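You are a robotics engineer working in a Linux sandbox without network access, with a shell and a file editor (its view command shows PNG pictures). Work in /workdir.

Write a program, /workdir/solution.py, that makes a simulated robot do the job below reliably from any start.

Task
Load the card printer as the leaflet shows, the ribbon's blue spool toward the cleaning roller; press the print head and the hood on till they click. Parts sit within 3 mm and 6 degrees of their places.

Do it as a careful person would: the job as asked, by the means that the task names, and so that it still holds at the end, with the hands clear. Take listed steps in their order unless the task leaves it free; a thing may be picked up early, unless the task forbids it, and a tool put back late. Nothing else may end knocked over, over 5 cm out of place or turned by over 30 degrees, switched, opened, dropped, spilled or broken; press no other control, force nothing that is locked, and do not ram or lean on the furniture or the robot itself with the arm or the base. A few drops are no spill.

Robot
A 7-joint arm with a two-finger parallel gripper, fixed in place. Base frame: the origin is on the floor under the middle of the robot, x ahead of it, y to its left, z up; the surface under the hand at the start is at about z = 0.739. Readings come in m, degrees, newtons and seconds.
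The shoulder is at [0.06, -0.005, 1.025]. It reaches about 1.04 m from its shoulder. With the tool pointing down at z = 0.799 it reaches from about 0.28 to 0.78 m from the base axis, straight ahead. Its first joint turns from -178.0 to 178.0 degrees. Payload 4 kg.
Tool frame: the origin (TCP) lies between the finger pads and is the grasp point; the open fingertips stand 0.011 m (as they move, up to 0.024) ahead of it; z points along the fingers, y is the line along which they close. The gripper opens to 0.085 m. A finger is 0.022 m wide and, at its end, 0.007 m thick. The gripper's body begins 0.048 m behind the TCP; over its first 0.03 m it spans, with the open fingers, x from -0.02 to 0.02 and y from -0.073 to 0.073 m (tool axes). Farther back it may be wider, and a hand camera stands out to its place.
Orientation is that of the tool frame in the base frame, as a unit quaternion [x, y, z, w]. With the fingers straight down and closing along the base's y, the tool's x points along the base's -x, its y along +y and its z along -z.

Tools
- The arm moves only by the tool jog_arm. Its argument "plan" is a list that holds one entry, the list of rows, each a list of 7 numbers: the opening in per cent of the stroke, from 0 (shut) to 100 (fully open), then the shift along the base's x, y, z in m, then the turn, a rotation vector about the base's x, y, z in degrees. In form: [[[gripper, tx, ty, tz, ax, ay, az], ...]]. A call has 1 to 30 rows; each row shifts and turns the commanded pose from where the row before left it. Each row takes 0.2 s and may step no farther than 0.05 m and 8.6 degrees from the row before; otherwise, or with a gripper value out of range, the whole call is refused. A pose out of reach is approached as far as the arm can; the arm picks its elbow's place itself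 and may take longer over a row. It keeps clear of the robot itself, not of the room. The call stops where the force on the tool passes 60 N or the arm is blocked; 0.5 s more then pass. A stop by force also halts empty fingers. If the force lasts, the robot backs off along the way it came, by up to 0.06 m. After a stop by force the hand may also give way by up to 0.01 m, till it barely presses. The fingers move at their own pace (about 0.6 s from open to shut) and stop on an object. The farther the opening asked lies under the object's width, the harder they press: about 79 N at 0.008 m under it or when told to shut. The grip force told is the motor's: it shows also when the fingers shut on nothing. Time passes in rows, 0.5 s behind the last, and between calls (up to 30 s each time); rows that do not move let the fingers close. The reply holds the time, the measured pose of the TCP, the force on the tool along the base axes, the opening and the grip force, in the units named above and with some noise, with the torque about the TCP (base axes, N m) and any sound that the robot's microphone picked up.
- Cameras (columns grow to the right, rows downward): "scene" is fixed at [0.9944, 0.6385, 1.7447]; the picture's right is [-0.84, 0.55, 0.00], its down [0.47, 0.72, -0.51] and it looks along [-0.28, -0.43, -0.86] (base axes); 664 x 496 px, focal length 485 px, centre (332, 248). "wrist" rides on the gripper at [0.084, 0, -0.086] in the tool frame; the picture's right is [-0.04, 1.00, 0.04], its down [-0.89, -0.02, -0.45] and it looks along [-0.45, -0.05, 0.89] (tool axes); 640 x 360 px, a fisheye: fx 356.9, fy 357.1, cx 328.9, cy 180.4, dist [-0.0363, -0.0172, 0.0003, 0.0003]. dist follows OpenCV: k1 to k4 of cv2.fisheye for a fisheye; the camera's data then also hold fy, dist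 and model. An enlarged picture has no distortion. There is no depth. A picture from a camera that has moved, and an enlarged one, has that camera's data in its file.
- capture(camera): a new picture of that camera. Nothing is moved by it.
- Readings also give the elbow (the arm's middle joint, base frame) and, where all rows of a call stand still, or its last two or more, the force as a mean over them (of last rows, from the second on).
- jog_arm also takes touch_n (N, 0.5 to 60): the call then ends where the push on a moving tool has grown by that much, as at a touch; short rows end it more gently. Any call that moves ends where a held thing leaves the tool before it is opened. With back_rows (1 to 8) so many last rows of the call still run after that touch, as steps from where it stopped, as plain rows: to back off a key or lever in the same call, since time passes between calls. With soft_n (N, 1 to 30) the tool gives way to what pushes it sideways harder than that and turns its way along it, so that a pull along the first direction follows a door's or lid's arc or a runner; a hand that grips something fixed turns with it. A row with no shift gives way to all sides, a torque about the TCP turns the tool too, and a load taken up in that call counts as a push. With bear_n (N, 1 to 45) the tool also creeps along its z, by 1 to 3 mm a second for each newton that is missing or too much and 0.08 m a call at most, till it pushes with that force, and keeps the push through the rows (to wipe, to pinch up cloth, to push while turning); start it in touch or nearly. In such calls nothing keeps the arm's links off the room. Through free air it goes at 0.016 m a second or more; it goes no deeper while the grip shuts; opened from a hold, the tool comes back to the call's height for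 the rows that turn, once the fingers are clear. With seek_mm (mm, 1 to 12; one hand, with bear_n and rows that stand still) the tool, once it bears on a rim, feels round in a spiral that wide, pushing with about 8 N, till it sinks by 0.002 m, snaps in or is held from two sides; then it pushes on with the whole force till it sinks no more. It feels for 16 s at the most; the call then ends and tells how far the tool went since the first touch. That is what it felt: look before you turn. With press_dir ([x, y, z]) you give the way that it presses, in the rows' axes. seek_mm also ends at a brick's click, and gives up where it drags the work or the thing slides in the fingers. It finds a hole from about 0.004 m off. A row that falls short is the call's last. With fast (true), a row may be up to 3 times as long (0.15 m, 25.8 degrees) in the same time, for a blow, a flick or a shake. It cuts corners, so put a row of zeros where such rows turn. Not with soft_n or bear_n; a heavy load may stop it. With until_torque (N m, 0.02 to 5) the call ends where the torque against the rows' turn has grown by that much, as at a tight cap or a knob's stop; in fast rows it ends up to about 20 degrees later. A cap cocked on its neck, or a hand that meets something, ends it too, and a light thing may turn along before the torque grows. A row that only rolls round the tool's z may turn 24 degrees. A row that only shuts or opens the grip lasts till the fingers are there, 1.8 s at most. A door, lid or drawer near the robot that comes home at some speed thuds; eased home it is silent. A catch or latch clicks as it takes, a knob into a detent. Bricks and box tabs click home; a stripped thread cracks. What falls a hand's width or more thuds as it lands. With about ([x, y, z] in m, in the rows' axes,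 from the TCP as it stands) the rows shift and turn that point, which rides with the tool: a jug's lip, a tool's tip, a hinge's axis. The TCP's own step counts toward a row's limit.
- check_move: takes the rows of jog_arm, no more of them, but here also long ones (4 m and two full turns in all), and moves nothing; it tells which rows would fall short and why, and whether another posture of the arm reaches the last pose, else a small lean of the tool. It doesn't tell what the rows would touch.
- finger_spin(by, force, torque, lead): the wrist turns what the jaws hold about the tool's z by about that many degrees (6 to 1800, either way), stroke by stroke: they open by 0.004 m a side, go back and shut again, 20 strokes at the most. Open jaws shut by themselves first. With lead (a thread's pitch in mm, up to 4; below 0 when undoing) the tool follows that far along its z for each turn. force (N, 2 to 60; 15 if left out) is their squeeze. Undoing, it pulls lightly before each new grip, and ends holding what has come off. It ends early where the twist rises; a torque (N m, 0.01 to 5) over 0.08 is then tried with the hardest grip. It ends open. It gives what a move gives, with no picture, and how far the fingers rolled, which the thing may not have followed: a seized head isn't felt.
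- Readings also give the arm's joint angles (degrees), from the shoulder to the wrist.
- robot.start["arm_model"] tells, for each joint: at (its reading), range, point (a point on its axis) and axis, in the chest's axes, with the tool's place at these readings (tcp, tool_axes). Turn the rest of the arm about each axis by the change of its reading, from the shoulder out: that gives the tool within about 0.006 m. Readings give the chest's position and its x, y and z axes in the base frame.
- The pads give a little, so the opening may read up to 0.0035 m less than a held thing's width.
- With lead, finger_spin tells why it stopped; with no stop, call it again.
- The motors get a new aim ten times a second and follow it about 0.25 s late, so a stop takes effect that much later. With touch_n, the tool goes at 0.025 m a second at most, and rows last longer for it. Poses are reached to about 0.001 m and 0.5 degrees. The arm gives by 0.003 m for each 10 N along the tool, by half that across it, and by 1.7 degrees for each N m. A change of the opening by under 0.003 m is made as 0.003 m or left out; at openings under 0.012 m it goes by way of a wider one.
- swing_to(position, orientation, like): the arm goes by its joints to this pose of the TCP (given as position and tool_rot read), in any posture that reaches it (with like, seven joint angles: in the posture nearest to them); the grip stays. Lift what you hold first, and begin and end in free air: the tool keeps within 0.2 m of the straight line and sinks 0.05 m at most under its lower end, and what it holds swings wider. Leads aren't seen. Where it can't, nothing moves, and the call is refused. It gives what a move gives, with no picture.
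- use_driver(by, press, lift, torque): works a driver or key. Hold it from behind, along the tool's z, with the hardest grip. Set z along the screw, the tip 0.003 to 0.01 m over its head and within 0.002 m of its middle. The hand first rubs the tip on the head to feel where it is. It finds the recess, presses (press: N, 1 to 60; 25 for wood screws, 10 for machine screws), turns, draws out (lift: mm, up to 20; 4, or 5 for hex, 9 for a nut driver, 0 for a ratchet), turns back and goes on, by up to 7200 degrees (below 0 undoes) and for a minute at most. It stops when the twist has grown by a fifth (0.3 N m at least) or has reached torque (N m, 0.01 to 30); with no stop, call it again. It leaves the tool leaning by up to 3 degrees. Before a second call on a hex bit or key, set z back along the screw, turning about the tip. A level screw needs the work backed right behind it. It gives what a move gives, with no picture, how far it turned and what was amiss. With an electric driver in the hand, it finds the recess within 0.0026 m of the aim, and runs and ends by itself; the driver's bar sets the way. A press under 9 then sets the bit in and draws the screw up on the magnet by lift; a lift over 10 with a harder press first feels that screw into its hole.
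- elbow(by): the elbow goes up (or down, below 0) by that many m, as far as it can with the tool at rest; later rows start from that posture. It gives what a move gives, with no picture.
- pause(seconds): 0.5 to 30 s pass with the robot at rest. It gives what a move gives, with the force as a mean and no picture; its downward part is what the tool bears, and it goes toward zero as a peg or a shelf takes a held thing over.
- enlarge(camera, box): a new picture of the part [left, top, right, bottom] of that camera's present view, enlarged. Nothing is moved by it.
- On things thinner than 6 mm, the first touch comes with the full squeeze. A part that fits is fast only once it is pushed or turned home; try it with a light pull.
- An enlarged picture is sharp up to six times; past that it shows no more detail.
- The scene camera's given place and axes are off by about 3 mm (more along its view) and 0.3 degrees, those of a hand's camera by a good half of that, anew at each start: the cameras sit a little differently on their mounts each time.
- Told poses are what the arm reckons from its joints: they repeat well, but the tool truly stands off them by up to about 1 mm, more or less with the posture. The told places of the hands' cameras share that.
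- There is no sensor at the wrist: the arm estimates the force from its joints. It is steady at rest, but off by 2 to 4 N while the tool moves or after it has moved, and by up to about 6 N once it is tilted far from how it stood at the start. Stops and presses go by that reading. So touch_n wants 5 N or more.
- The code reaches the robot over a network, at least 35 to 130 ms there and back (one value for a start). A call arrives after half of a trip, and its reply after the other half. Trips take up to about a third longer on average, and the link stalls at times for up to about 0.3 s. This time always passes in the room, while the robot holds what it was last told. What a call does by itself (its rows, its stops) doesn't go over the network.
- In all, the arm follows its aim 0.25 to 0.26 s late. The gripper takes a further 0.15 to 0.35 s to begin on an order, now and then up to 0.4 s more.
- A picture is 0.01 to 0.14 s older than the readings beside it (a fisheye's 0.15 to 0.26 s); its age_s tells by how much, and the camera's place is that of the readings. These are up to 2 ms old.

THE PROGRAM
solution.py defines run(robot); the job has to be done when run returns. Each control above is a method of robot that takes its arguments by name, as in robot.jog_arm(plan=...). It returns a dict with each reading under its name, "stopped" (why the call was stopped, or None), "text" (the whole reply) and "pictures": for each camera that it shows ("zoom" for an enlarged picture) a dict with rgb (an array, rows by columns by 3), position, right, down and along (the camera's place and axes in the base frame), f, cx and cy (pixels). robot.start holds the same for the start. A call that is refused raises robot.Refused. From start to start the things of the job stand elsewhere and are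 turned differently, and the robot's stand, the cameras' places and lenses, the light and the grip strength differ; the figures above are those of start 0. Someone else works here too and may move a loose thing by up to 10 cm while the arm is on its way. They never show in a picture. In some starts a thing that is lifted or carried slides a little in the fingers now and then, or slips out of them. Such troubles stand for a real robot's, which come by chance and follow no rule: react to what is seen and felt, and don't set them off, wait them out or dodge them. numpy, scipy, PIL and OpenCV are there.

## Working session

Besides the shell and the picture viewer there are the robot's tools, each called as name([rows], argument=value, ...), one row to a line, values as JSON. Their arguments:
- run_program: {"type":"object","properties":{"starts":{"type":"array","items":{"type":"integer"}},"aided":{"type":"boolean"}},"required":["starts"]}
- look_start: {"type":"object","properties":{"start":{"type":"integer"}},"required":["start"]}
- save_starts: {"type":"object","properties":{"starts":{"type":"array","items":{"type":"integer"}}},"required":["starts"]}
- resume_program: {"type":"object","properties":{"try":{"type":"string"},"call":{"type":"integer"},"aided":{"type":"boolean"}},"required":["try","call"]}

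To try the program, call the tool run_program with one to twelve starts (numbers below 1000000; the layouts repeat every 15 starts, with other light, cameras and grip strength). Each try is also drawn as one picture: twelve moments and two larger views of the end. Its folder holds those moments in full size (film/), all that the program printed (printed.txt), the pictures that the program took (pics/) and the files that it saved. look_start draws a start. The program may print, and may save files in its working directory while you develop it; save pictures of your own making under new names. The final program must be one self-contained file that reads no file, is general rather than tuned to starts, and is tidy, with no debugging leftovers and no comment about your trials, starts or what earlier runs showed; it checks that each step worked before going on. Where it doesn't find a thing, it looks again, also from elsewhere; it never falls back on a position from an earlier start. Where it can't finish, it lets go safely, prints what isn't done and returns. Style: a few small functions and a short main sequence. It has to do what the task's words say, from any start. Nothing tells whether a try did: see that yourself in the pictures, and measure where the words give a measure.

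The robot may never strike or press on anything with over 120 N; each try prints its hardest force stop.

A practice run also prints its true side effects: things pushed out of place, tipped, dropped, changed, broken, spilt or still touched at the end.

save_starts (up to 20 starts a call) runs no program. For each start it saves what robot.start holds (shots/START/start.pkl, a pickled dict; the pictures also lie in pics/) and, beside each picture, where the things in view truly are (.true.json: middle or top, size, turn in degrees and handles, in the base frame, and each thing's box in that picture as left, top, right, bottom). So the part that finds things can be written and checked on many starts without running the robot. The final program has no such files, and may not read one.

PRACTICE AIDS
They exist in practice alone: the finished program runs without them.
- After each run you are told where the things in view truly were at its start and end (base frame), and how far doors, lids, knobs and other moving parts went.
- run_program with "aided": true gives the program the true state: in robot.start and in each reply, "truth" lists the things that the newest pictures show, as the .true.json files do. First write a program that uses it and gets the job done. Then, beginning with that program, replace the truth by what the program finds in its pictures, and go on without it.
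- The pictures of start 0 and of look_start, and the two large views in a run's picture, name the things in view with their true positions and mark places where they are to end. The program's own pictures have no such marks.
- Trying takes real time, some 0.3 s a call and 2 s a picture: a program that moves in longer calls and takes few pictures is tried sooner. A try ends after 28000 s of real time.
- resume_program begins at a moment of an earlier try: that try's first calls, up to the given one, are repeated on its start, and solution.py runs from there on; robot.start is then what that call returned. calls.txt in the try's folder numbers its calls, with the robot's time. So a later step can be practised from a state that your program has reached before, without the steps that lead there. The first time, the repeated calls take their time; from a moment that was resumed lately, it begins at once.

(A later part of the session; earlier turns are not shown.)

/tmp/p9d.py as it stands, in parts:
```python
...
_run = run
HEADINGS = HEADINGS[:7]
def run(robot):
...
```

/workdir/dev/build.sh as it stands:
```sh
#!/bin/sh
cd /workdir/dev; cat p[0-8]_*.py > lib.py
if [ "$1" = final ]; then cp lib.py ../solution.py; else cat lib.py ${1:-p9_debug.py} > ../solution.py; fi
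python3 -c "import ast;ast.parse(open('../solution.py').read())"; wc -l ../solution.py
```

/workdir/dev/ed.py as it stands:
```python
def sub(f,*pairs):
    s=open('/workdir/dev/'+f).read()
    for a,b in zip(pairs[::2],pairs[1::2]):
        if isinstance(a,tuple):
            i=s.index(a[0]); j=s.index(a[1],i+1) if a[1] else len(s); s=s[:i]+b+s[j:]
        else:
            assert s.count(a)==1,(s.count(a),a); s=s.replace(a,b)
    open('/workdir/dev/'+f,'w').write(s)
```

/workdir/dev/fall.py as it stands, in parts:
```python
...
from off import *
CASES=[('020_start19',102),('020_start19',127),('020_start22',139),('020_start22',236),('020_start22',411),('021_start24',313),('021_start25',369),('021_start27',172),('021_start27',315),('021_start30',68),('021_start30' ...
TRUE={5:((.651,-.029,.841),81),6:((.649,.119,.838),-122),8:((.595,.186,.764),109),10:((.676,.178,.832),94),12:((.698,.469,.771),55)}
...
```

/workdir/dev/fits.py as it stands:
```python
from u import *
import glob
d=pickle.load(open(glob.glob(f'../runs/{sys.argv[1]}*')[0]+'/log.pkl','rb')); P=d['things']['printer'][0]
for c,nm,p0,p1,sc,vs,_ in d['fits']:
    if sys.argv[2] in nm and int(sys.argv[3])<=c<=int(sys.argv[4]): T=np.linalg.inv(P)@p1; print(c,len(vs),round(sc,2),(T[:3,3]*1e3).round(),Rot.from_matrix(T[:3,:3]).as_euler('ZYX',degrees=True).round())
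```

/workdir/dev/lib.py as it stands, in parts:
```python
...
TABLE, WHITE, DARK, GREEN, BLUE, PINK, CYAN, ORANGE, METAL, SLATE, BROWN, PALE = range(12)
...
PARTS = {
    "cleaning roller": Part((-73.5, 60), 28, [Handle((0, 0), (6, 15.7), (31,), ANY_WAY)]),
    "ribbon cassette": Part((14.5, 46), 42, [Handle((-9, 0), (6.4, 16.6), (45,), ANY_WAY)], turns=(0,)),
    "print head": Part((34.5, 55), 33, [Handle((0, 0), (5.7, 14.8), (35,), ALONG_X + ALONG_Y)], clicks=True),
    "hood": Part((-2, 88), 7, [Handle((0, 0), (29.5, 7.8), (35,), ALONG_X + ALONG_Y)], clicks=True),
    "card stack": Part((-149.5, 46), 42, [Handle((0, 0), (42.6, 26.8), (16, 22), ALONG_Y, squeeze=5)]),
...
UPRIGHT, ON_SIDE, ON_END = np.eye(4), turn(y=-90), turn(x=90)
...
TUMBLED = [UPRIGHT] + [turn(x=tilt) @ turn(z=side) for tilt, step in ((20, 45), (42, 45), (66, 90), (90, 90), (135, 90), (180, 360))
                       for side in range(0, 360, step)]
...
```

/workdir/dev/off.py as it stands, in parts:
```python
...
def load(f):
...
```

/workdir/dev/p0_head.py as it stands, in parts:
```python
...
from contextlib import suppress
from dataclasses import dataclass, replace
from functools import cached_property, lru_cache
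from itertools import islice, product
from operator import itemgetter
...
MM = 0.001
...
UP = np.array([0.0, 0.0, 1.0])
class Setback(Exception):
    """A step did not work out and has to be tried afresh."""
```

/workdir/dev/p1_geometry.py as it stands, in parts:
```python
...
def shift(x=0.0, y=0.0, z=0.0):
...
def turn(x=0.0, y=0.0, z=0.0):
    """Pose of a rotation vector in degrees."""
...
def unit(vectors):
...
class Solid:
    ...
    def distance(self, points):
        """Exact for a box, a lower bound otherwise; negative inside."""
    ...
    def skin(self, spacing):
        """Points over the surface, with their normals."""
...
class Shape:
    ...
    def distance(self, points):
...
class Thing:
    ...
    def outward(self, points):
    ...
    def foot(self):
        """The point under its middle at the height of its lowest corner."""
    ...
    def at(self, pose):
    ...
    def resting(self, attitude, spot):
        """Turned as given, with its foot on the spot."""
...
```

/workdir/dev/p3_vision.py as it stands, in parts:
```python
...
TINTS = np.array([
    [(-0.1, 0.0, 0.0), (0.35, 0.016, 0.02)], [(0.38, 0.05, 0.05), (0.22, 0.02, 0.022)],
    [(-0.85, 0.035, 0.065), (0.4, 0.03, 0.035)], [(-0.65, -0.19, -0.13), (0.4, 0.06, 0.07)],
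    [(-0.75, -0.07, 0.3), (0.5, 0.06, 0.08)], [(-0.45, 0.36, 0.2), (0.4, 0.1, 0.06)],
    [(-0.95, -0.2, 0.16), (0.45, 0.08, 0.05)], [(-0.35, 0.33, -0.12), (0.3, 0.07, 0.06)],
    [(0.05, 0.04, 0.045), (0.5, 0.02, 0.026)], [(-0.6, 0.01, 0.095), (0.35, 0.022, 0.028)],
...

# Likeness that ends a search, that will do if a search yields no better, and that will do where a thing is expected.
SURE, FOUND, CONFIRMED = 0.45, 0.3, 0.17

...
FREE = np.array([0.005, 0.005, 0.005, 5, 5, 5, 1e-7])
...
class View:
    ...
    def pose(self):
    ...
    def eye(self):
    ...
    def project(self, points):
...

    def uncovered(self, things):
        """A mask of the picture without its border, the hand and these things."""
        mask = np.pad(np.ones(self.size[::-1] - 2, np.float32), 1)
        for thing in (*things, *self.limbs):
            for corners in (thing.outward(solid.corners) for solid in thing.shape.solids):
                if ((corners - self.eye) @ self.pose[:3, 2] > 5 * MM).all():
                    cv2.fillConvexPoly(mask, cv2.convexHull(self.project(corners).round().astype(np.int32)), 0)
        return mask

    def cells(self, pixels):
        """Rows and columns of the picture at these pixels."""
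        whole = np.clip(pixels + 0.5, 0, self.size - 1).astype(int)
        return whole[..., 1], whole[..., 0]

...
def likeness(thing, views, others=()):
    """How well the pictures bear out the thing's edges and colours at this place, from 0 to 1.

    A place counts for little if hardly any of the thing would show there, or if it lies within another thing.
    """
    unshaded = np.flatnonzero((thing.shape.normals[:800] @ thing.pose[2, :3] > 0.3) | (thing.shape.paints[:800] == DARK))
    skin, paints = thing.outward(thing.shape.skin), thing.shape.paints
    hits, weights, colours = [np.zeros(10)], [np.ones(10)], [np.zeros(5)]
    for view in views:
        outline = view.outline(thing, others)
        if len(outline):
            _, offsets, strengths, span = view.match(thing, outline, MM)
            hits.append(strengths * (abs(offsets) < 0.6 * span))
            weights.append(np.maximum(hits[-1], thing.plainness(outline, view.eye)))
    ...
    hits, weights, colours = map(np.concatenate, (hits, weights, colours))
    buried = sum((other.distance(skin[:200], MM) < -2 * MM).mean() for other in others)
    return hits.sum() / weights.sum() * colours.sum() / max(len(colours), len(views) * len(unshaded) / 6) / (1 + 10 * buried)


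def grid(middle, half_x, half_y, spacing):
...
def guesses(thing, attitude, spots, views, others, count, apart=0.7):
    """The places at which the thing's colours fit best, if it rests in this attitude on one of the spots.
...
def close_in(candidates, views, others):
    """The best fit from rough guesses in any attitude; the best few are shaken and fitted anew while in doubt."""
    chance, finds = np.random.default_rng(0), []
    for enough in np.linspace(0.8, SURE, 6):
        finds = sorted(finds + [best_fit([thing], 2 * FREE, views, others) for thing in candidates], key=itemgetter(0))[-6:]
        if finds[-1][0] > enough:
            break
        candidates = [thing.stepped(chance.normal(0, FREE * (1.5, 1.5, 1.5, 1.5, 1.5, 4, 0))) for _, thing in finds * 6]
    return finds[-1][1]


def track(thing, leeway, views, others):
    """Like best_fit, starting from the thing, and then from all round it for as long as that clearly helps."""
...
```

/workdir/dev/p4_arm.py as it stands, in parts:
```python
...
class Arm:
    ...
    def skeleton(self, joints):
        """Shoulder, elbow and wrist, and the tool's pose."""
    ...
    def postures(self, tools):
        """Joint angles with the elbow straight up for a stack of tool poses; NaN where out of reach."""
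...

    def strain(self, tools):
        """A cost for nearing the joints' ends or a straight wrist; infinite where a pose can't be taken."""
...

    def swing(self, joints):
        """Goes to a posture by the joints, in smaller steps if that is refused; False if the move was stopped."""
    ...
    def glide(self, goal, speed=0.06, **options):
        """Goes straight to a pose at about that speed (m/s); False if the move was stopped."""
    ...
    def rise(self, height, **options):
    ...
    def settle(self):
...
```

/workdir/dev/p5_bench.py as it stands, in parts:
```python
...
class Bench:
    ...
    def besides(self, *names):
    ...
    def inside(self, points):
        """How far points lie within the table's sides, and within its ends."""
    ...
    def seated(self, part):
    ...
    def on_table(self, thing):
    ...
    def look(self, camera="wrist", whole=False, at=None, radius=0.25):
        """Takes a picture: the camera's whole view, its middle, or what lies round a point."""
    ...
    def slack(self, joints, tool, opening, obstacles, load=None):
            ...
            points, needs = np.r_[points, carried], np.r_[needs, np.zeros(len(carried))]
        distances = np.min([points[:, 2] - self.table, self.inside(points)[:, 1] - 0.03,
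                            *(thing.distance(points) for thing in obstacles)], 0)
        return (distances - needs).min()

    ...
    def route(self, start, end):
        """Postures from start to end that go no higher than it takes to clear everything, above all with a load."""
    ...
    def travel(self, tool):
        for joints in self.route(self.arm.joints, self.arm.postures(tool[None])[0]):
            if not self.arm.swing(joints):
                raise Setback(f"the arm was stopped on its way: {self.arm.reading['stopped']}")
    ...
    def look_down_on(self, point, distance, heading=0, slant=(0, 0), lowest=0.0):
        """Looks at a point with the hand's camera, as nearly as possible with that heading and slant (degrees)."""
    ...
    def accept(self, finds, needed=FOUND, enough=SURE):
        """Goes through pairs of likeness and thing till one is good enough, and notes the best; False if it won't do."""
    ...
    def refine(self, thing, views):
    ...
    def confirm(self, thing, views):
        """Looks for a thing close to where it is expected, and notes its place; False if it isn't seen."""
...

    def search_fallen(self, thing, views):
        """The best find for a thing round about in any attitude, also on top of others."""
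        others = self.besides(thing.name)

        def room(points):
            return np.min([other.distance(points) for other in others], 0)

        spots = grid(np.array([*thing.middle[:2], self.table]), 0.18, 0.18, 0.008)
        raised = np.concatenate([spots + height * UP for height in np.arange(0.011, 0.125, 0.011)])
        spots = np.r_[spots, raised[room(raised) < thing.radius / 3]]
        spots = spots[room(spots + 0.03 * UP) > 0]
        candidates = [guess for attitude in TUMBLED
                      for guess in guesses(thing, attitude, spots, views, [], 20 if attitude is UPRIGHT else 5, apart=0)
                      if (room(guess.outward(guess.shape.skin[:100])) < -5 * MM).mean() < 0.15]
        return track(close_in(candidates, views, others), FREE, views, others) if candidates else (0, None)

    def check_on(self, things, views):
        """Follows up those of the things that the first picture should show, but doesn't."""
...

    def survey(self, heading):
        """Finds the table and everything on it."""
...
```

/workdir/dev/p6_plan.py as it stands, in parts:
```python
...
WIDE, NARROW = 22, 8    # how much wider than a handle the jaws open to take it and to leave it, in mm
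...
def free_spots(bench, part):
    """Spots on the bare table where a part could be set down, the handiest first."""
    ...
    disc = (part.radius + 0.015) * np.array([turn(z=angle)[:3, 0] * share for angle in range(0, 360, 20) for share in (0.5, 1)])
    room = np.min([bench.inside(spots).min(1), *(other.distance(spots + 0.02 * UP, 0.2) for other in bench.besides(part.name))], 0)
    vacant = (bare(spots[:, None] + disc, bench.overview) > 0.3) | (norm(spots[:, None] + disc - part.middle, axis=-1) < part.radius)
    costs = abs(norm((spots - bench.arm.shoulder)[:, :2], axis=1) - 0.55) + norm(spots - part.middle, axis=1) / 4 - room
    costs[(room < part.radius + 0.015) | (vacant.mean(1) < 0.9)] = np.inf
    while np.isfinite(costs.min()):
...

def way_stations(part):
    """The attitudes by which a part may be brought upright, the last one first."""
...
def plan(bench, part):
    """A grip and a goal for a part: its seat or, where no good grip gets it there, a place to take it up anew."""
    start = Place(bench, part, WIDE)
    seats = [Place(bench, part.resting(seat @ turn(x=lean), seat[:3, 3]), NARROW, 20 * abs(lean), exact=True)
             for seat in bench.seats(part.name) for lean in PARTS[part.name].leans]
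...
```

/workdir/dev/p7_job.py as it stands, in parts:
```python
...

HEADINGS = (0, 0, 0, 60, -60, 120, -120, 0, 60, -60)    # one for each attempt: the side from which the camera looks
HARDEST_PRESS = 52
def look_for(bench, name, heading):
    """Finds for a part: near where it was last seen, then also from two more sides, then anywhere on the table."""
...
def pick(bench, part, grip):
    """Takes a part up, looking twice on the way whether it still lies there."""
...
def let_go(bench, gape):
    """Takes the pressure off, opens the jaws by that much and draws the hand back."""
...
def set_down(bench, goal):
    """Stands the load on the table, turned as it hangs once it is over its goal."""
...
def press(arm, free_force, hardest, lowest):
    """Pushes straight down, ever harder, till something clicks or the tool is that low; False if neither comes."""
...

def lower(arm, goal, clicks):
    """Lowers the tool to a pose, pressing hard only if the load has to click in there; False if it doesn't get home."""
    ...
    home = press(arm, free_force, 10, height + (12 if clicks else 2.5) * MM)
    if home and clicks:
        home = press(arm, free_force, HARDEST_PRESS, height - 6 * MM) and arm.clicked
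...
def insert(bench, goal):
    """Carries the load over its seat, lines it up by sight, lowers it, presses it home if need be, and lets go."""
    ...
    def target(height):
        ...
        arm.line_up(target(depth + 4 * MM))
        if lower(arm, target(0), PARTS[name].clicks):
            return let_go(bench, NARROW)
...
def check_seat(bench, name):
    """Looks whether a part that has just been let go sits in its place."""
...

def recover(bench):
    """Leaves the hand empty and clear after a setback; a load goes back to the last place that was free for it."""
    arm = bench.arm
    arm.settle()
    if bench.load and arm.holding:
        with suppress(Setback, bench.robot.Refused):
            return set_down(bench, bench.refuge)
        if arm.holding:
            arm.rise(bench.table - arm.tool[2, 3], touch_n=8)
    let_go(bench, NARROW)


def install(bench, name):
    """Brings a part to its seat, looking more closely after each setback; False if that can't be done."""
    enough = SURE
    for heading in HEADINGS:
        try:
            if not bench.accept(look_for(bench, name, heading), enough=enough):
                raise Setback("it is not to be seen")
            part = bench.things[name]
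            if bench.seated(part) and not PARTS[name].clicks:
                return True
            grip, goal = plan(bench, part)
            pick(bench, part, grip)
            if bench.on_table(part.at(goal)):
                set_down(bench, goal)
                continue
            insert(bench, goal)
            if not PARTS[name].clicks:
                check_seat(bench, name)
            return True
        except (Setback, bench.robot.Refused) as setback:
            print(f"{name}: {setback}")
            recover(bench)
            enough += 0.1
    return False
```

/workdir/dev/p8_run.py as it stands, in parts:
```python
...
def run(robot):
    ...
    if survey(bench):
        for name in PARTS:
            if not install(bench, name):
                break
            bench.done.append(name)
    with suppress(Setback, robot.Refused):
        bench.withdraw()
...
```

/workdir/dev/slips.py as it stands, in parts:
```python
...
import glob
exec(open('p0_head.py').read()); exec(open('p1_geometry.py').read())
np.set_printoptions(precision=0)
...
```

```bash
cd /workdir/dev && python3 - <<'EOF'
from ed import sub
sub('p0_head.py','from dataclasses','from copy import copy\nfrom dataclasses')
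sub('p3_vision.py',('    def uncovered','    def cells'),'''    def sketch(self, things):
        """The paint that these things should show at each pixel."""
        canvas = np.full(self.size[::-1], TABLE, np.uint8)
        solids = [(thing.outward(solid.corners), solid.paint) for thing in things for solid in thing.shape.solids]
        for corners, paint in sorted(solids, key=lambda solid: solid[0][:, 2].max()):
            if ((corners - self.eye) @ self.pose[:3, 2] > 5 * MM).all():
                cv2.fillConvexPoly(canvas, cv2.convexHull(self.project(corners).round().astype(np.int32)), paint)
        return canvas

    def uncovered(self, things):
        """A mask of the picture without its border, the hand and these things."""
        return np.pad(self.sketch([*things, *self.limbs])[1:-1, 1:-1] == TABLE, 1).astype(np.float32)

    def discounting(self, things):
        """A copy in which a colour counts less where one of these things accounts for it."""
        view = copy(self)
        view.paints = np.where(KINDS[self.sketch(things)] == KINDS[:, None, None], 0.4 * self.paints, self.paints)
        return view

''','''
# Likeness that ends''','''KINDS = np.array([{METAL: WHITE, PALE: WHITE, SLATE: DARK}.get(paint, paint) for paint in range(len(TINTS))])

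# Likeness that ends''','np.linspace(0.8, SURE, 6)','np.linspace(0.7, FOUND, 6)')
sub('p5_bench.py',('    def search_fallen','    def check_on'),'''    def search_fallen(self, thing, views):
        """The best find for a thing round about in any attitude, also on top of others."""
        others = self.besides(thing.name)
        novel = [view.discounting(others) for view in views]
        spots = grid(np.array([*thing.middle[:2], self.table]), 0.18, 0.18, 0.008)
        raised = np.concatenate([spots + height * UP for height in np.arange(0.011, 0.125, 0.011)])
        spots = np.r_[spots, raised[room(raised, self.besides(thing.name, "leaflet")) < thing.radius / 3]]
        spots = spots[(room(spots + 0.03 * UP, others) > 0) & (self.inside(spots).min(1) > 0)]
        candidates = [guess for attitude in TUMBLED
                      for guess in guesses(thing, attitude, spots, novel, [], 20 if attitude is UPRIGHT else 5, apart=0)
                      if (room(guess.outward(guess.shape.skin[:100]), others) < -5 * MM).mean() < 0.15]
        score, found = close_in(candidates, novel, others) if candidates else (0, None)
        return track(found, FREE, views, others) if score > FOUND else (0, None)

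''','''        distances = np.min([points[:, 2] - self.table, self.inside(points)[:, 1] - 0.03,
                            *(thing.distance(points) for thing in obstacles)], 0)
''','''        distances = np.min([points[:, 2] - self.table, self.inside(points)[:, 1] - 0.03, room(points, obstacles)], 0)
''','''        for joints in self.route(self.arm.joints, self.arm.postures(tool[None])[0]):
''','''        for joints in self.route(self.arm.joints, self.arm.nearest_posture(tool)):
''')
sub('p3_vision.py','    return finds[-1][1]\n','    return finds[-1]\n',
'''    buried = sum((other.distance(skin[:200], MM) < -2 * MM).mean() for other in others)
''','''    buried = (room(skin[:200], others, MM) < -2 * MM).mean()
''')
s=open('p1_geometry.py').read()
s+='''def room(points, things, within=0.1):
    """How far points are from the nearest of the things, up to a limit."""
    return np.min([np.full(len(points), within), *(thing.distance(points, within) for thing in things)], 0)


'''
open('p1_geometry.py','w').write(s)
sub('p6_plan.py','''    room = np.min([bench.inside(spots).min(1), *(other.distance(spots + 0.02 * UP, 0.2) for other in bench.besides(part.name))], 0)
''','''    space = np.minimum(bench.inside(spots).min(1), room(spots + 0.02 * UP, bench.besides(part.name), 0.2))
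''','/ 4 - room\n','/ 4 - space\n','costs[(room <','costs[(space <',
'part.resting(seat @ turn(x=lean), seat[:3, 3])','leaning_in(part, seat, lean)',
'def way_stations','''def leaning_in(part, seat, lean):
    """The part in its seat, leaning about the middle of the pocket with its low edge on the floor."""
    middle = shift(z=PARTS[part.name].depth / 2 * MM)
    part = part.at(seat @ middle @ turn(x=lean) @ inv(middle))
    return part.at(shift(z=seat[2, 3] - part.foot[2]) @ part.pose)


def way_stations''')
sub('p4_arm.py',('    def strain','    def swing'),'''    def play(self, joints):
        return np.minimum(joints - self.limits[:, 0], self.limits[:, 1] - joints)

    def strain(self, tools):
        """A cost for nearing the joints' ends or a straight wrist; infinite where a pose can't be taken."""
        joints = self.postures(tools)
        cost = (np.maximum(np.array([20, 20, 20, 38, 20, 15, 25]) - self.play(joints), 0) ** 2).sum(1) / 8
        cost += np.maximum(18 - abs(joints[:, 5]), 0) ** 2 / 8
        return np.where((self.play(joints) > [5, 5, 5, 10, 5, 4, 8]).all(1), cost, np.inf)

    def nearest_posture(self, tool, joints=None):
        """The posture for a pose, with the wrist flipped over if that is how it already stands."""
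        posture = self.postures(tool[None])[0]
        if not (self.play(posture) > 0).all():
            raise Setback("the arm does not reach there")
        flipped = posture * (1, 1, 1, 1, 1, -1, 1) - 180 * np.sign(posture) * (0, 0, 0, 0, 1, 0, 1)
        return flipped if norm(flipped - (self.joints if joints is None else joints)) < 60 else posture

    def ways_up(self, joints):
        """Chains of postures that lift the tool in a line and then by the shoulder, at the cost of their heights.

        An outstretched arm hardly rises, so it is drawn in as well.
        """
        tool, stretch = self.skeleton(joints)[1], np.clip((48 - joints[3]) / 15, 0, 1)
        way = UP - stretch * unit((tool[:3, 3] - self.shoulder) * (1, 1, 0))
        tools = np.array([shift(*height * way) for height in (0.05, 0.1)]) @ tool
        lifts = [self.nearest_posture(lifted, joints) for lifted in tools[np.isfinite(self.strain(tools))]]
        for lift, angle in product([joints, *lifts], (0, 2, 4, 7, 10, 14, 20, 30, 42)):
            if norm(lift - joints) < 60:
                raised = lift - angle * np.eye(7)[1]
                yield self.skeleton(raised)[1][2, 3] + 0.2 * stretch * (lift is joints), [joints, lift, raised]

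''')
sub('p7_job.py',
('HEADINGS = (','HARDEST'),'''HEADINGS = (0, 0, 0, 60, -60, 120, -120) * 2    # one for each go at a part: the side from which the camera looks
''',
('def lower','    if home and clicks'),'''def lower(arm, goal, part):
    """Lowers the tool to a pose, pressing hard only if the part has to click in there; False if it doesn't get home."""
    free_force, arm.clicked, height = arm.force, False, goal[2, 3]
    arm.glide(shift(z=-4 * MM) @ goal, speed=0.015, touch_n=14)
    home = press(arm, free_force, 10, height + (12 if part.clicks else np.clip(part.depth / 2, 2.5, 4)) * MM)
''','    if home and clicks:','    if home and part.clicks:','target(0), PARTS[name].clicks)','target(0), PARTS[name])',
('def recover','def survey'),'''def recover(bench):
    """Leaves the hand empty and clear after a setback; a load goes to the table, if it can to where it last lay."""
    arm = bench.arm
    arm.settle()
    if bench.load and arm.holding:
        part = bench.load.at(bench.refuge)
        if not bench.on_table(part):
            part = part.resting(part.pose, next(free_spots(bench, part), part.foot))
        with suppress(Setback, bench.robot.Refused):
            return set_down(bench, part.pose)
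        if arm.holding:
            arm.rise(bench.table - arm.tool[2, 3], touch_n=8)
    let_go(bench, NARROW)


def review(bench):
    """Looks whether a mishap has moved the printer or unseated a loose part, which is then no longer done."""
    printer = bench.things["printer"]
    views = [bench.look_down_on(printer.middle, 0.38), bench.look("scene", at=printer.middle)]
    bench.confirm(printer, views)
    for name in list(takewhile(lambda name: not PARTS[name].clicks, reversed(bench.done))):
        if bench.accept([bench.refine(bench.things[name], views)]) and not bench.seated(bench.things[name]):
            bench.done.remove(name)


def move(bench, name, heading, setbacks):
    """Takes a part to its seat, or to a stop on the way there; it is looked for more closely after each setback."""
    if setbacks:
        review(bench)
        if next_part(bench) != name:
            return
    if not bench.accept(look_for(bench, name, heading), enough=SURE + 0.1 * setbacks):
        raise Setback("it is not to be seen")
    part = bench.things[name]
    if PARTS[name].clicks or not bench.seated(part):
        grip, goal = plan(bench, part)
        pick(bench, part, grip)
        if bench.on_table(part.at(goal)):
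            return set_down(bench, goal)
        insert(bench, goal)
        if not PARTS[name].clicks:
            check_seat(bench, name)
    bench.done.append(name)


def next_part(bench):
    return next((name for name in PARTS if name not in bench.done), None)


def load_printer(bench):
    headings, setbacks = {name: list(HEADINGS) for name in PARTS}, dict.fromkeys(PARTS, 0)
    while (name := next_part(bench)) and headings[name]:
        try:
            move(bench, name, headings[name].pop(0), setbacks[name])
        except (Setback, bench.robot.Refused) as setback:
            print(f"{name}: {setback}")
            setbacks[name] += 1
            recover(bench)


''')
sub('p8_run.py' if 'def run' in open('p8_run.py').read() else 'p7_job.py','''        for name in PARTS:
            if not install(bench, name):
                break
            bench.done.append(name)
''','''        load_printer(bench)
''')
sub('p0_head.py','islice, product','islice, product, takewhile')
EOF
grep -c "def survey" p7_job.py p8_run.py
```

```text
p7_job.py:0
p8_run.py:1Traceback (most recent call last):
  File "<stdin>", line 103, in <module>
  File "/workdir/dev/ed.py", line 5, in sub
    i=s.index(a[0]); j=s.index(a[1],i+1) if a[1] else len(s); s=s[:i]+b+s[j:]
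                       ~~~~~~~^^^^^^^^^^
ValueError: substring not found
```

```bash
cd /workdir/dev && python3 - <<'EOF'
from ed import sub
sub('p7_job.py',
('HEADINGS = (','HARDEST'),'''HEADINGS = (0, 0, 0, 60, -60, 120, -120) * 2    # one for each go at a part: the side from which the camera looks
''',
('def lower','    if home and clicks'),'''def lower(arm, goal, part):
    """Lowers the tool to a pose, pressing hard only if the part has to click in there; False if it doesn't get home."""
    free_force, arm.clicked, height = arm.force, False, goal[2, 3]
    arm.glide(shift(z=-4 * MM) @ goal, speed=0.015, touch_n=14)
    home = press(arm, free_force, 10, height + (12 if part.clicks else np.clip(part.depth / 2, 2.5, 4)) * MM)
''','    if home and clicks:','    if home and part.clicks:','target(0), PARTS[name].clicks)','target(0), PARTS[name])',
('def recover',None),'''def recover(bench):
    """Leaves the hand empty and clear after a setback; a load goes to the table, if it can to where it last lay."""
    arm = bench.arm
    arm.settle()
    if bench.load and arm.holding:
        part = bench.load.at(bench.refuge)
        if not bench.on_table(part):
            part = part.resting(part.pose, next(free_spots(bench, part), part.foot))
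        with suppress(Setback, bench.robot.Refused):
            return set_down(bench, part.pose)
        if arm.holding:
            arm.rise(bench.table - arm.tool[2, 3], touch_n=8)
    let_go(bench, NARROW)


def review(bench):
    """Looks whether a mishap has moved the printer or unseated a loose part, which is then no longer done."""
    printer = bench.things["printer"]
    views = [bench.look_down_on(printer.middle, 0.38), bench.look("scene", at=printer.middle)]
    bench.confirm(printer, views)
    for name in list(takewhile(lambda name: not PARTS[name].clicks, reversed(bench.done))):
        if bench.accept([bench.refine(bench.things[name], views)]) and not bench.seated(bench.things[name]):
            bench.done.remove(name)


def next_part(bench):
    return next((name for name in PARTS if name not in bench.done), None)


def move(bench, name, heading, setbacks):
    """Takes a part to its seat, or to a stop on the way there; it is looked for more closely after each setback."""
    if setbacks:
        review(bench)
        if next_part(bench) != name:
            return
    if not bench.accept(look_for(bench, name, heading), enough=SURE + 0.08 * setbacks):
        raise Setback("it is not to be seen")
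    part = bench.things[name]
    if PARTS[name].clicks or not bench.seated(part):
        grip, goal = plan(bench, part)
        pick(bench, part, grip)
        if bench.on_table(part.at(goal)):
            return set_down(bench, goal)
        insert(bench, goal)
        if not PARTS[name].clicks:
            check_seat(bench, name)
    bench.done.append(name)


def load_printer(bench):
    headings, setbacks = {name: list(HEADINGS) for name in PARTS}, dict.fromkeys(PARTS, 0)
    while (name := next_part(bench)) and headings[name]:
        try:
            move(bench, name, headings[name].pop(0), setbacks[name])
        except (Setback, bench.robot.Refused) as setback:
            print(f"{name}: {setback}")
            setbacks[name] += 1
            recover(bench)


''')
sub('p8_run.py','''        for name in PARTS:
            if not install(bench, name):
                break
            bench.done.append(name)
''','''        load_printer(bench)
''')
sub('p0_head.py','islice, product','islice, product, takewhile')
sub('p9_debug.py','HEADINGS[:7]','HEADINGS[:8]')
sub('fall.py',"('021_start29',159)]","('021_start29',159),('022_start24',304)]","TRUE={","TRUE={13:((.633,-.026,.836),3),")
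EOF
cat p9_debug.py p9_drop.txt > /tmp/p9d.py; ./build.sh /tmp/p9d.py; python3 lint.py
export OMP_NUM_THREADS=1 OPENBLAS_NUM_THREADS=1; (timeout 570 python3 fall.py 13 5 6 8 > /tmp/m1.txt 2>&1 &  timeout 570 python3 fall.py 10 0 7 > /tmp/m2.txt 2>&1; wait); cat /tmp/m1.txt /tmp/m2.txt
```

```text
1464 ../solution.py
unused globals: ['json', 'time']
unused methods: []
13 card stack 0.48 > 0.92 [-155.  -17.   96.] [-84. -35. -33.] off 1 away 37 19s
5 card weight 0.54 > 0.82 [-152.    2.  100.] [175.  -3.  -2.] off 1 away 4 44s
6 card weight 0.59 > 0.42 [141.  -4.  49.] [-162.   52. -175.] off 302 away 85 67s
8 card weight 0.62 > 0.35 [-29. -34. 132.] [  -1.    3. -176.] off 303 away 102 39s
10 print head 0.49 > 0.63 [29. -7. 91.] [-14.  -0. -41.] off 1 away 13 37s
0 ribbon cassette 0.25 > 0.66 [ 22.   2. 118.] [ 27. -24. -32.] off 7 away 36 141s
7 hood 0.62 > 0.71 [204. -36.  56.] [-73.  14.   4.] off 3 away 40 49s
```

```bash
cd /workdir/dev && python3 - <<'EOF'
from ed import sub
sub('p3_vision.py',('KINDS = np','\n# Likeness'),'''LOOKALIKES = {METAL: (WHITE, DARK, SLATE), PALE: (WHITE,), DARK: (SLATE,), SLATE: (DARK,)}
''',('        view = copy(self)','        return view'),'''        view, sketch = copy(self), self.sketch(things)
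        view.paints = np.array([np.where(np.isin(sketch, (paint, *LOOKALIKES.get(paint, ()))), 0.4 * suited, suited)
                                for paint, suited in enumerate(self.paints)])
''')
EOF
./build.sh /tmp/p9d.py
export OMP_NUM_THREADS=1 OPENBLAS_NUM_THREADS=1; (timeout 570 python3 fall.py 5 6 8 10 2 11 4 > /tmp/m1.txt 2>&1 &  timeout 570 python3 feas.py 10 11 13 9 > /tmp/m2.txt 2>&1; wait); cat /tmp/m1.txt /tmp/m2.txt
```

```text
1465 ../solution.py
5 card weight 0.54 > 0.82 [-152.    2.  100.] [-5.  3.  2.] off 1 away 4 43s
6 card weight 0.59 > 0.83 [-151.  -19.  101.] [-6.  1. -7.] off 1 away 85 59s
8 card weight 0.62 > 0.46 [-150.   38.   82.] [-11. -86. -79.] off 197 away 102 30s
10 print head 0.49 > 0.63 [29. -7. 91.] [-14.  -0. -41.] off 1 away 13 26s
2 print head 0.72 > 0.72 [ 75. 123.  10.] [126.  88.  25.] off 0 away 138 13s
11 cleaning roller 0.77 > 0.74 [-137.   62.  100.] [173.  79.   1.] off 0 away 35 19s
4 card catcher 0.72 > 0.72 [246. -60.  30.] [-44.  18.   1.] off 0 away 37 15s
10 [-0.29  0.97] -0.09 0.80 50s roller w12 c9 0/103>0/56 | ssette w36 c74SKEW 65/26>65/94 w13 c11 10/44>10/47 | t head w30 c17 2/121>0/98 w30 c30 45/58>45/66 | hood w16 c9 5/66>5/41 |  stack w55 c8 0/71>0/73 | weight w22 c28 35/38>35/96 | atcher w61 c51 25/110>26/28
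11 [-0.32  0.91] -0.17 0.73 20s roller w11 c12 5/43>5/64 | ssette w12 c21 55/32>55/81 w31 c18 5/40>5/49 | t head w28 c26 18/108>70/76 w28 c20 5/79>5/42 | hood w15 c10 5/50>5/48 |  stack w50 c10 5/48>5/71 | weight w21 c30 15/37>15/74 | atcher w56 c20 15/103>15/31
13 [-0.63  0.62] -0.47 0.46 16s roller w11 c10 0/50>0/79 | ssette w12 c9 0/78>0/70 | t head w28 c26 7/21>5/78 w28 c38 45/88>45/62 | hood w15 c10 5/111>5/73 |  stack w50 c12 10/38>10/89 | weight w21 c29 10/41>10/87 | atcher w56 c9 0/90>0/48
9 [-0.81  0.43] -0.60 0.31 22s roller w11 c10 0/47>0/69 | ssette w12 c21 55/22>55/58 w12 c9 0/81>0/65 | t head w28 c21 3/111>5/102 w28 c43 55/55>35/35 | hood w15 c10 5/40>5/65 |  stack w51 c9 0/92>0/72 | weight w21 c22 0/64>0/70 | atcher w57 c9 0/69>0/53
```

run_program(starts=[25,30,28,32,33])

```text
start 25: the program ran to its end; ended at 1167 s after 507 calls; force stops 0; side effects: none; picture: runs/023_start25/film.png
truly, at the start (base frame, m): cleaning roller middle [0.516, 0.036, 0.76], turned -122.0 degrees; ribbon cassette middle [0.72, 0.749, 0.769], turned 80.0 degrees; blank card stack middle [0.643, -0.138, 0.754], turned 144.0 degrees; card weight middle [0.708, 0.594, 0.749], turned -132.0 degrees; card catcher middle [0.507, 0.236, 0.753], turned 60.0 degrees; print head middle [0.417, -0.12, 0.744], turned 10.0 degrees; printer hood middle [0.42, 0.532, 0.764], turned -109.0 degrees; card printer leaflet middle [0.346, 0.174, 0.862], turned 86.0 degrees; print head rest middle [0.523, -0.077, 0.744], turned 92.0 degrees; card printer middle [0.699, 0.266, 0.783], turned 64.0 degrees
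truly, at the end (base frame, m): cleaning roller middle [0.667, 0.199, 0.822], turned -116.0 degrees; ribbon cassette middle [0.706, 0.28, 0.816], turned 64.0 degrees; blank card stack middle [0.643, -0.138, 0.754], turned 144.0 degrees; card weight middle [0.708, 0.594, 0.749], turned -132.0 degrees; card catcher middle [0.497, 0.218, 0.753], turned 53.0 degrees; print head middle [0.715, 0.298, 0.819], turned -116.0 degrees; printer hood middle [0.516, 0.419, 0.765], turned -50.0 degrees; card printer middle [0.699, 0.266, 0.783], turned 64.0 degrees; card printer leaflet middle [0.332, 0.173, 0.862], turned 90.0 degrees
hood: TEST DROP @233 [ 3. 12. 19.]
hood: the jaws did not close on its handle
hood: the jaws did not close on its handle
hood: the jaws did not close on its handle
hood: the jaws did not close on its handle
hood: the jaws did not close on its handle
hood: the jaws did not close on its handle
hood: the jaws did not close on its handle
Not done: hood, card stack, card weight, card catcher

start 30: the program ran to its end; ended at 1267 s after 561 calls; force stops 0; side effects: none; picture: runs/023_start30/film.png
truly, at the start (base frame, m): cleaning roller middle [0.701, -0.131, 0.765], turned -118.0 degrees; ribbon cassette middle [0.704, 0.598, 0.773], turned -156.0 degrees; blank card stack middle [0.513, -0.125, 0.759], turned 173.0 degrees; card weight middle [0.822, 0.33, 0.754], turned -168.0 degrees; card catcher middle [0.695, -0.294, 0.758], turned 100.0 degrees; print head middle [0.51, 0.018, 0.749], turned -29.0 degrees; printer hood middle [0.469, 0.399, 0.769], turned -129.0 degrees; card printer leaflet middle [0.343, 0.055, 0.863], turned 88.0 degrees
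truly, at the end (base frame, m): blank card stack middle [0.724, 0.003, 0.805], turned 108.0 degrees; card weight middle [0.728, 0.003, 0.841], turned 107.0 degrees; card catcher middle [0.695, -0.294, 0.758], turned 100.0 degrees; printer hood middle [0.678, 0.146, 0.858], turned -72.0 degrees; card printer middle [0.678, 0.148, 0.788], turned 108.0 degrees
cleaning roller: TEST DROP @53 [-11.   0.  18.]
print head: TEST DROP @154 [ 5.  3. 22.]
print head: the jaws did not close on its handle
card weight: TEST DROP @360 [-14.  -0.  19.]
card stack: it can't be reached
card stack: it can't be reached
card stack: it can't be reached
card stack: it can't be reached
card stack: it can't be reached
card stack: it can't be reached
card stack: it can't be reached
Not done: card stack, card weight, card catcher

start 28: the program ran to its end; ended at 1096 s after 550 calls; force stops 0; side effects: none; picture: runs/023_start28/film.png
truly, at the start (base frame, m): cleaning roller middle [0.676, -0.247, 0.764], turned -1.0 degrees; ribbon cassette middle [0.45, 0.402, 0.771], turned -172.0 degrees; blank card stack middle [0.566, 0.504, 0.758], turned -69.0 degrees; card weight middle [0.778, -0.116, 0.753], turned 103.0 degrees; card catcher middle [0.546, -0.196, 0.757], turned 179.0 degrees; print head middle [0.659, -0.417, 0.749], turned 80.0 degrees; printer hood middle [0.356, 0.257, 0.768], turned -171.0 degrees; card printer leaflet middle [0.366, -0.116, 0.865], turned 84.0 degrees; print head rest middle [0.575, -0.279, 0.764], turned 87.0 degrees
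truly, at the end (base frame, m): blank card stack middle [0.62, 0.218, 0.78], turned -153.0 degrees; card weight middle [0.778, -0.116, 0.753], turned 103.0 degrees; card catcher middle [0.546, -0.196, 0.757], turned 179.0 degrees; printer hood middle [0.642, 0.073, 0.85], turned 68.0 degrees; card printer middle [0.642, 0.075, 0.785], turned 68.0 degrees
print head: the arm was stopped on its way: the held thing left the tool; the commanded pose is now the measured one
print head: there is no clear way for the arm
print head: there is no clear way for the arm
print head: there is no clear way for the arm
hood: TEST DROP @281 [ 8. 14. 19.]
card stack: TEST DROP @355 [ 9.  6. 22.]
card stack: it no longer lies where it was seen
card stack: it no longer lies where it was seen
card stack: it no longer lies where it was seen
card stack: it no longer lies where it was seen
card stack: it no longer lies where it was seen
card stack: it no longer lies where it was seen
card stack: it no longer lies where it was seen
Not done: card stack, card weight, card catcher

start 32: the program ran to its end; ended at 1197 s after 638 calls; force stops 0; side effects: none; picture: runs/023_start32/film.png
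truly, at the start (base frame, m): cleaning roller middle [0.591, -0.458, 0.767], turned -25.0 degrees; ribbon cassette middle [0.659, 0.427, 0.775], turned 147.0 degrees; blank card stack middle [0.464, -0.003, 0.76], turned -97.0 degrees; card weight middle [0.837, 0.21, 0.755], turned 98.0 degrees; card catcher middle [0.661, -0.315, 0.759], turned 102.0 degrees; print head middle [0.48, -0.232, 0.75], turned 138.0 degrees; printer hood middle [0.466, 0.188, 0.771], turned 84.0 degrees; card printer middle [0.663, 0.012, 0.79], turned 104.0 degrees; card printer leaflet middle [0.31, -0.138, 0.875], turned 87.0 degrees
truly, at the end (base frame, m): blank card stack middle [0.699, -0.137, 0.808], turned 103.0 degrees; card weight middle [0.7, -0.138, 0.842], turned 104.0 degrees; card catcher middle [0.626, 0.164, 0.776], turned 104.0 degrees; printer hood middle [0.663, 0.01, 0.861], turned -76.0 degrees; card printer middle [0.663, 0.012, 0.79], turned 104.0 degrees
ribbon cassette: TEST DROP @89 [ 2. -1. 19.]
ribbon cassette: it does not sit in the fingers as it should
print head: it did not come up with the hand
hood: it did not come up with the hand
hood: TEST DROP @265 [11.  4. 20.]
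card stack: TEST DROP @345 [-13.   1.  21.]
card stack: it does not sit in the fingers as it should
card weight: TEST DROP @455 [-11.  -4.  19.]
card weight: the arm was stopped on its way: the held thing left the tool; the commanded pose is now the measured one
card weight: it does not go home in its seat
The printer is loaded.

start 33: the program ran to its end; ended at 699 s after 376 calls; force stops 0; side effects: none; picture: runs/023_start33/film.png
truly, at the start (base frame, m): cleaning roller middle [0.698, -0.286, 0.77], turned 78.0 degrees; ribbon cassette middle [0.762, 0.323, 0.778], turned 7.0 degrees; blank card stack middle [0.473, 0.026, 0.764], turned 113.0 degrees; card weight middle [0.626, -0.387, 0.759], turned 178.0 degrees; card catcher middle [0.639, 0.369, 0.763], turned 95.0 degrees; print head middle [0.519, -0.29, 0.754], turned 38.0 degrees; printer hood middle [0.384, 0.267, 0.774], turned -58.0 degrees
truly, at the end (base frame, m): blank card stack middle [0.66, -0.178, 0.81], turned 100.0 degrees; card weight middle [0.66, -0.177, 0.843], turned -80.0 degrees; card catcher middle [0.608, 0.123, 0.779], turned 100.0 degrees; printer hood middle [0.634, -0.031, 0.863], turned -80.0 degrees; card printer middle [0.634, -0.029, 0.792], turned 100.0 degrees
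cleaning roller: TEST DROP @57 [-9. -0. 18.]
print head: TEST DROP @160 [ 5.  0. 19.]
The printer is loaded.
```

```bash
cd /workdir/dev && python3 tr.py 023_start25 246 262 | grep -v swing | cut -c1-140; echo; python3 tr.py 023_start28 | sed -n '/PLAN print/,/PLAN hood/p' | cut -c1-140; python3 fits.py 023_start28 stack 356 420;  python3 tr.py 023_start28 | grep "PLAN card"; echo; python3 fits.py 023_start30 stack 360 385; python3 tr.py 023_start32 | sed -n '/PLAN ribb/,/PLAN print/p;/PLAN card stack/,$p' | cut -c1-120
```

```text
247 settle<travel [0.0 0.0 0.0] g12 [517.3 432.2 1119.7] F[0.1 -2.5 0.5] gap12.4/0 
250 settle<travel [0.0 0.0 0.0] g12 [622.2 251.4 1131.5] F[-0.1 -1.5 1.4] gap12.4/0 
   fit hood [70, 71, 72, 73] 0.51 [-0.1 -0.4 0.6] [0.5 -0.0 -0.2]
253 settle<travel [0.0 0.0 0.0] g12 [540.3 46.1 1143.0] F[0.2 0.3 0.5] gap12.4/0 
256 settle<travel [0.0 0.0 0.0] g12 [538.4 286.1 1144.5] F[0.9 -1.2 0.2] gap12.4/0 
259 settle<travel [0.0 0.0 0.0] g12 [466.1 460.6 1119.7] F[1.0 -2.9 2.0] gap12.4/0 
   fit hood [74, 75, 76, 77] 0.35 [0.1 -0.1 0.0] [0.0 -0.0 -0.0]
   261 PLAN hood w60 c13 tilt 4>20 goal [0.7 0.26 0.82]
262 settle<set_jaws [0.0 0.0 0.0] g82 [466.8 461.7 1118.8] F[0.0 -2.7 2.2] gap82.8/0 

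   105 PLAN print head w28 c26 tilt 7>5 goal [ 0.52 -0.35 0.75]
117 swing<travel<_t  [487.0 -367.0 804.4] F[1.1 1.2 0.6] gap15.5/0 the held thing left the tool; the commanded pose is now the 
   fit card catcher [41, 42] 0.47 [-0.7 1.0 -0.0] [0.0 -0.0 2.7]
   fit print head [41, 42] 0.03 [-12.6 3.2 2.4] [-1.1 -1.5 1.9]
   129 PLAN print head w28 c32 tilt 18>70 goal [ 0.42 -0.44 0.74]
147 glide<set_down [0.3 -0.7 -21.6] g16 [457.2 -374.8 769.0] F[-1.0 0.4 1.8] gap28.1/31 stopped in row 10: the force on the tool changed by 
   fit card catcher [49, 50] 0.44 [-0.3 -0.1 -0.0] [0.0 -0.0 -1.0]
   fit card catcher [49, 50] 0.27 [0.0 0.0 0.0] [-0.0 0.0 0.0]
   161 PLAN print head w28 c26 tilt 18>70 goal [ 0.42 -0.44 0.74]
   fit card catcher [57, 58] 0.43 [0.2 0.3 -0.0] [0.0 -0.0 -1.2]
   fit card catcher [57, 58] 0.27 [0.0 0.3 -0.0] [0.0 0.0 0.3]
   193 PLAN print head w28 c26 tilt 19>70 goal [ 0.42 -0.44 0.74]
   224 PLAN print head w28 c38 tilt 64>25 goal [0.65 0.1 0.79]
253 glide<lower [0.1 -0.4 -40.6] g16 [660.7 119.0 859.1] F[0.2 -0.5 2.3] gap28.1/31 stopped in row 15: the force on the tool changed by as m
258 glide<press [-0.1 -0.0 -3.0] g16 [660.3 118.9 851.6] F[-0.6 -0.5 12.6] gap28.1/31  heard: snap
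   267 PLAN hood w15 c10 tilt 5>5 goal [0.64 0.07 0.82]
367 2 0.15 [ 85.  56. 167.] [-164.   -1.   -6.]
367 2 0.25 [106.  77.  -0.] [-8.  0. -0.]
374 4 0.84 [107.  73.  40.] [ -27.  -89. -151.]
379 1 0.69 [107.  72.  40.] [ -26.  -89. -151.]
381 1 0.0 [106.  73.  40.] [ -27.  -89. -151.]
394 2 0.87 [107.  73.  40.] [ -27.  -89. -151.]
399 1 0.72 [107.  73.  40.] [ -27.  -89. -151.]
401 1 0.0 [106.  73.  40.] [ -27.  -89. -151.]
414 2 0.87 [107.  73.  40.] [ -27.  -89. -151.]
419 1 0.72 [107.  73.  40.] [ -27.  -89. -151.]
   338 PLAN card stack w50 c12 tilt 10>10 goal [ 0.59 -0.06 0.78]
   374 PLAN card stack w50 c8 tilt 21>70 goal [0.5 0.32 0.74]
   394 PLAN card stack w50 c8 tilt 21>70 goal [0.5 0.32 0.74]
   414 PLAN card stack w50 c8 tilt 21>70 goal [0.5 0.32 0.74]
   434 PLAN card stack w50 c8 tilt 21>70 goal [0.5 0.32 0.74]
   454 PLAN card stack w50 c8 tilt 21>70 goal [0.5 0.32 0.74]
   497 PLAN card stack w50 c8 tilt 21>70 goal [0.48 0.36 0.74]
   535 PLAN card stack w50 c8 tilt 20>70 goal [0.48 0.36 0.74]

368 2 0.5 [-158.   -1.   48.] [-0.  4. -2.]
372 2 0.47 [-158.   -1.   49.] [-3.  4. -2.]
384 2 0.47 [-157.   -1.   49.] [-2.  5. -2.]
   73 PLAN ribbon cassette w13 c11 tilt 10>10 goal [0.66 0.03 0.79]
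   fit ribbon cassette [31, 32] 0.10 [1.3 0.5 1.1] [1.9 -1.2 -0.4]
   108 PLAN ribbon cassette w13 c11 tilt 29>10 goal [0.66 0.03 0.79]
   fit ribbon cassette [38, 39] 0.13 [-0.2 -0.9 -2.0] [-0.3 -1.2 1.0]
   fit ribbon cassette [40, 41] 0.10 [-1.0 0.1 -8.9] [-1.3 -0.1 0.1]
130 glide<rise [0.0 0.0 -133.7] g1 [390.9 414.3 842.8] F[-1.3 -0.2 -3.1] gap13.6/51 stopped in row 4: the force on the t
   fit ribbon cassette [44, 45] 0.05 [0.5 -0.1 -0.0] [-0.0 -0.0 -1.0]
   142 PLAN ribbon cassette w13 c9 tilt 0>0 goal [0.66 0.03 0.79]
   175 PLAN print head w30 c23 tilt 28>60 goal [0.65 0.05 0.8 ]
   331 PLAN card stack w55 c11 tilt 0>0 goal [ 0.7 -0.14 0.79]
   fit card stack [105, 106] 0.07 [0.7 -6.9 4.2] [3.2 -0.5 1.1]
   365 PLAN card stack w55 c230 tilt 27>50 goal [ 0.57 -0.2 0.79]
   fit card stack [111, 112] 0.15 [-0.0 1.7 -0.1] [1.9 2.0 1.4]
   fit card stack [113, 114] 0.13 [0.3 1.6 0.2] [1.9 1.9 1.2]
389 glide<rise [0.0 0.0 -134.2] g51 [569.1 -205.6 842.1] F[-1.2 0.1 5.1] gap56.0/25 stopped in row 4: the force on the t
   401 PLAN card stack w55 c12 tilt 75>15 goal [ 0.7 -0.14 0.79]
415 swing<travel<_t   REFUSED it found no way there; nothing moved
   439 PLAN card weight w23 c26 tilt 20>20 goal [ 0.7 -0.14 0.83]
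   fit card weight [135, 136] 0.14 [-0.3 0.1 -3.2] [-3.1 0.8 2.9]
   473 PLAN card weight w23 c25 tilt 6>5 goal [ 0.7 -0.14 0.83]
485 swing<travel<_t  [711.4 -108.0 944.9] F[0.7 0.2 -0.8] gap10.4/0 the held thing left the tool; the commanded pose is 
   fit card stack [142, 143] 0.35 [-0.6 -0.9 0.1] [-0.9 0.4 -2.4]
   fit card weight [144, 145] 0.24 [3.0 -8.1 -1.1] [0.3 -10.5 -1.2]
   504 PLAN card weight w23 c26 tilt 10>20 goal [ 0.7 -0.14 0.83]
   fit card weight [163, 164] 0.28 [1.4 -7.0 -0.0] [-0.0 0.0 2.3]
   564 PLAN card weight w23 c22 tilt 0>0 goal [ 0.7 -0.14 0.83]
   602 PLAN card catcher w61 c8 tilt 0>0 goal [0.63 0.16 0.76]
   fit card catcher [181, 182] 0.47 [-0.0 -0.3 -0.8] [-0.0 0.0 -0.2]
```

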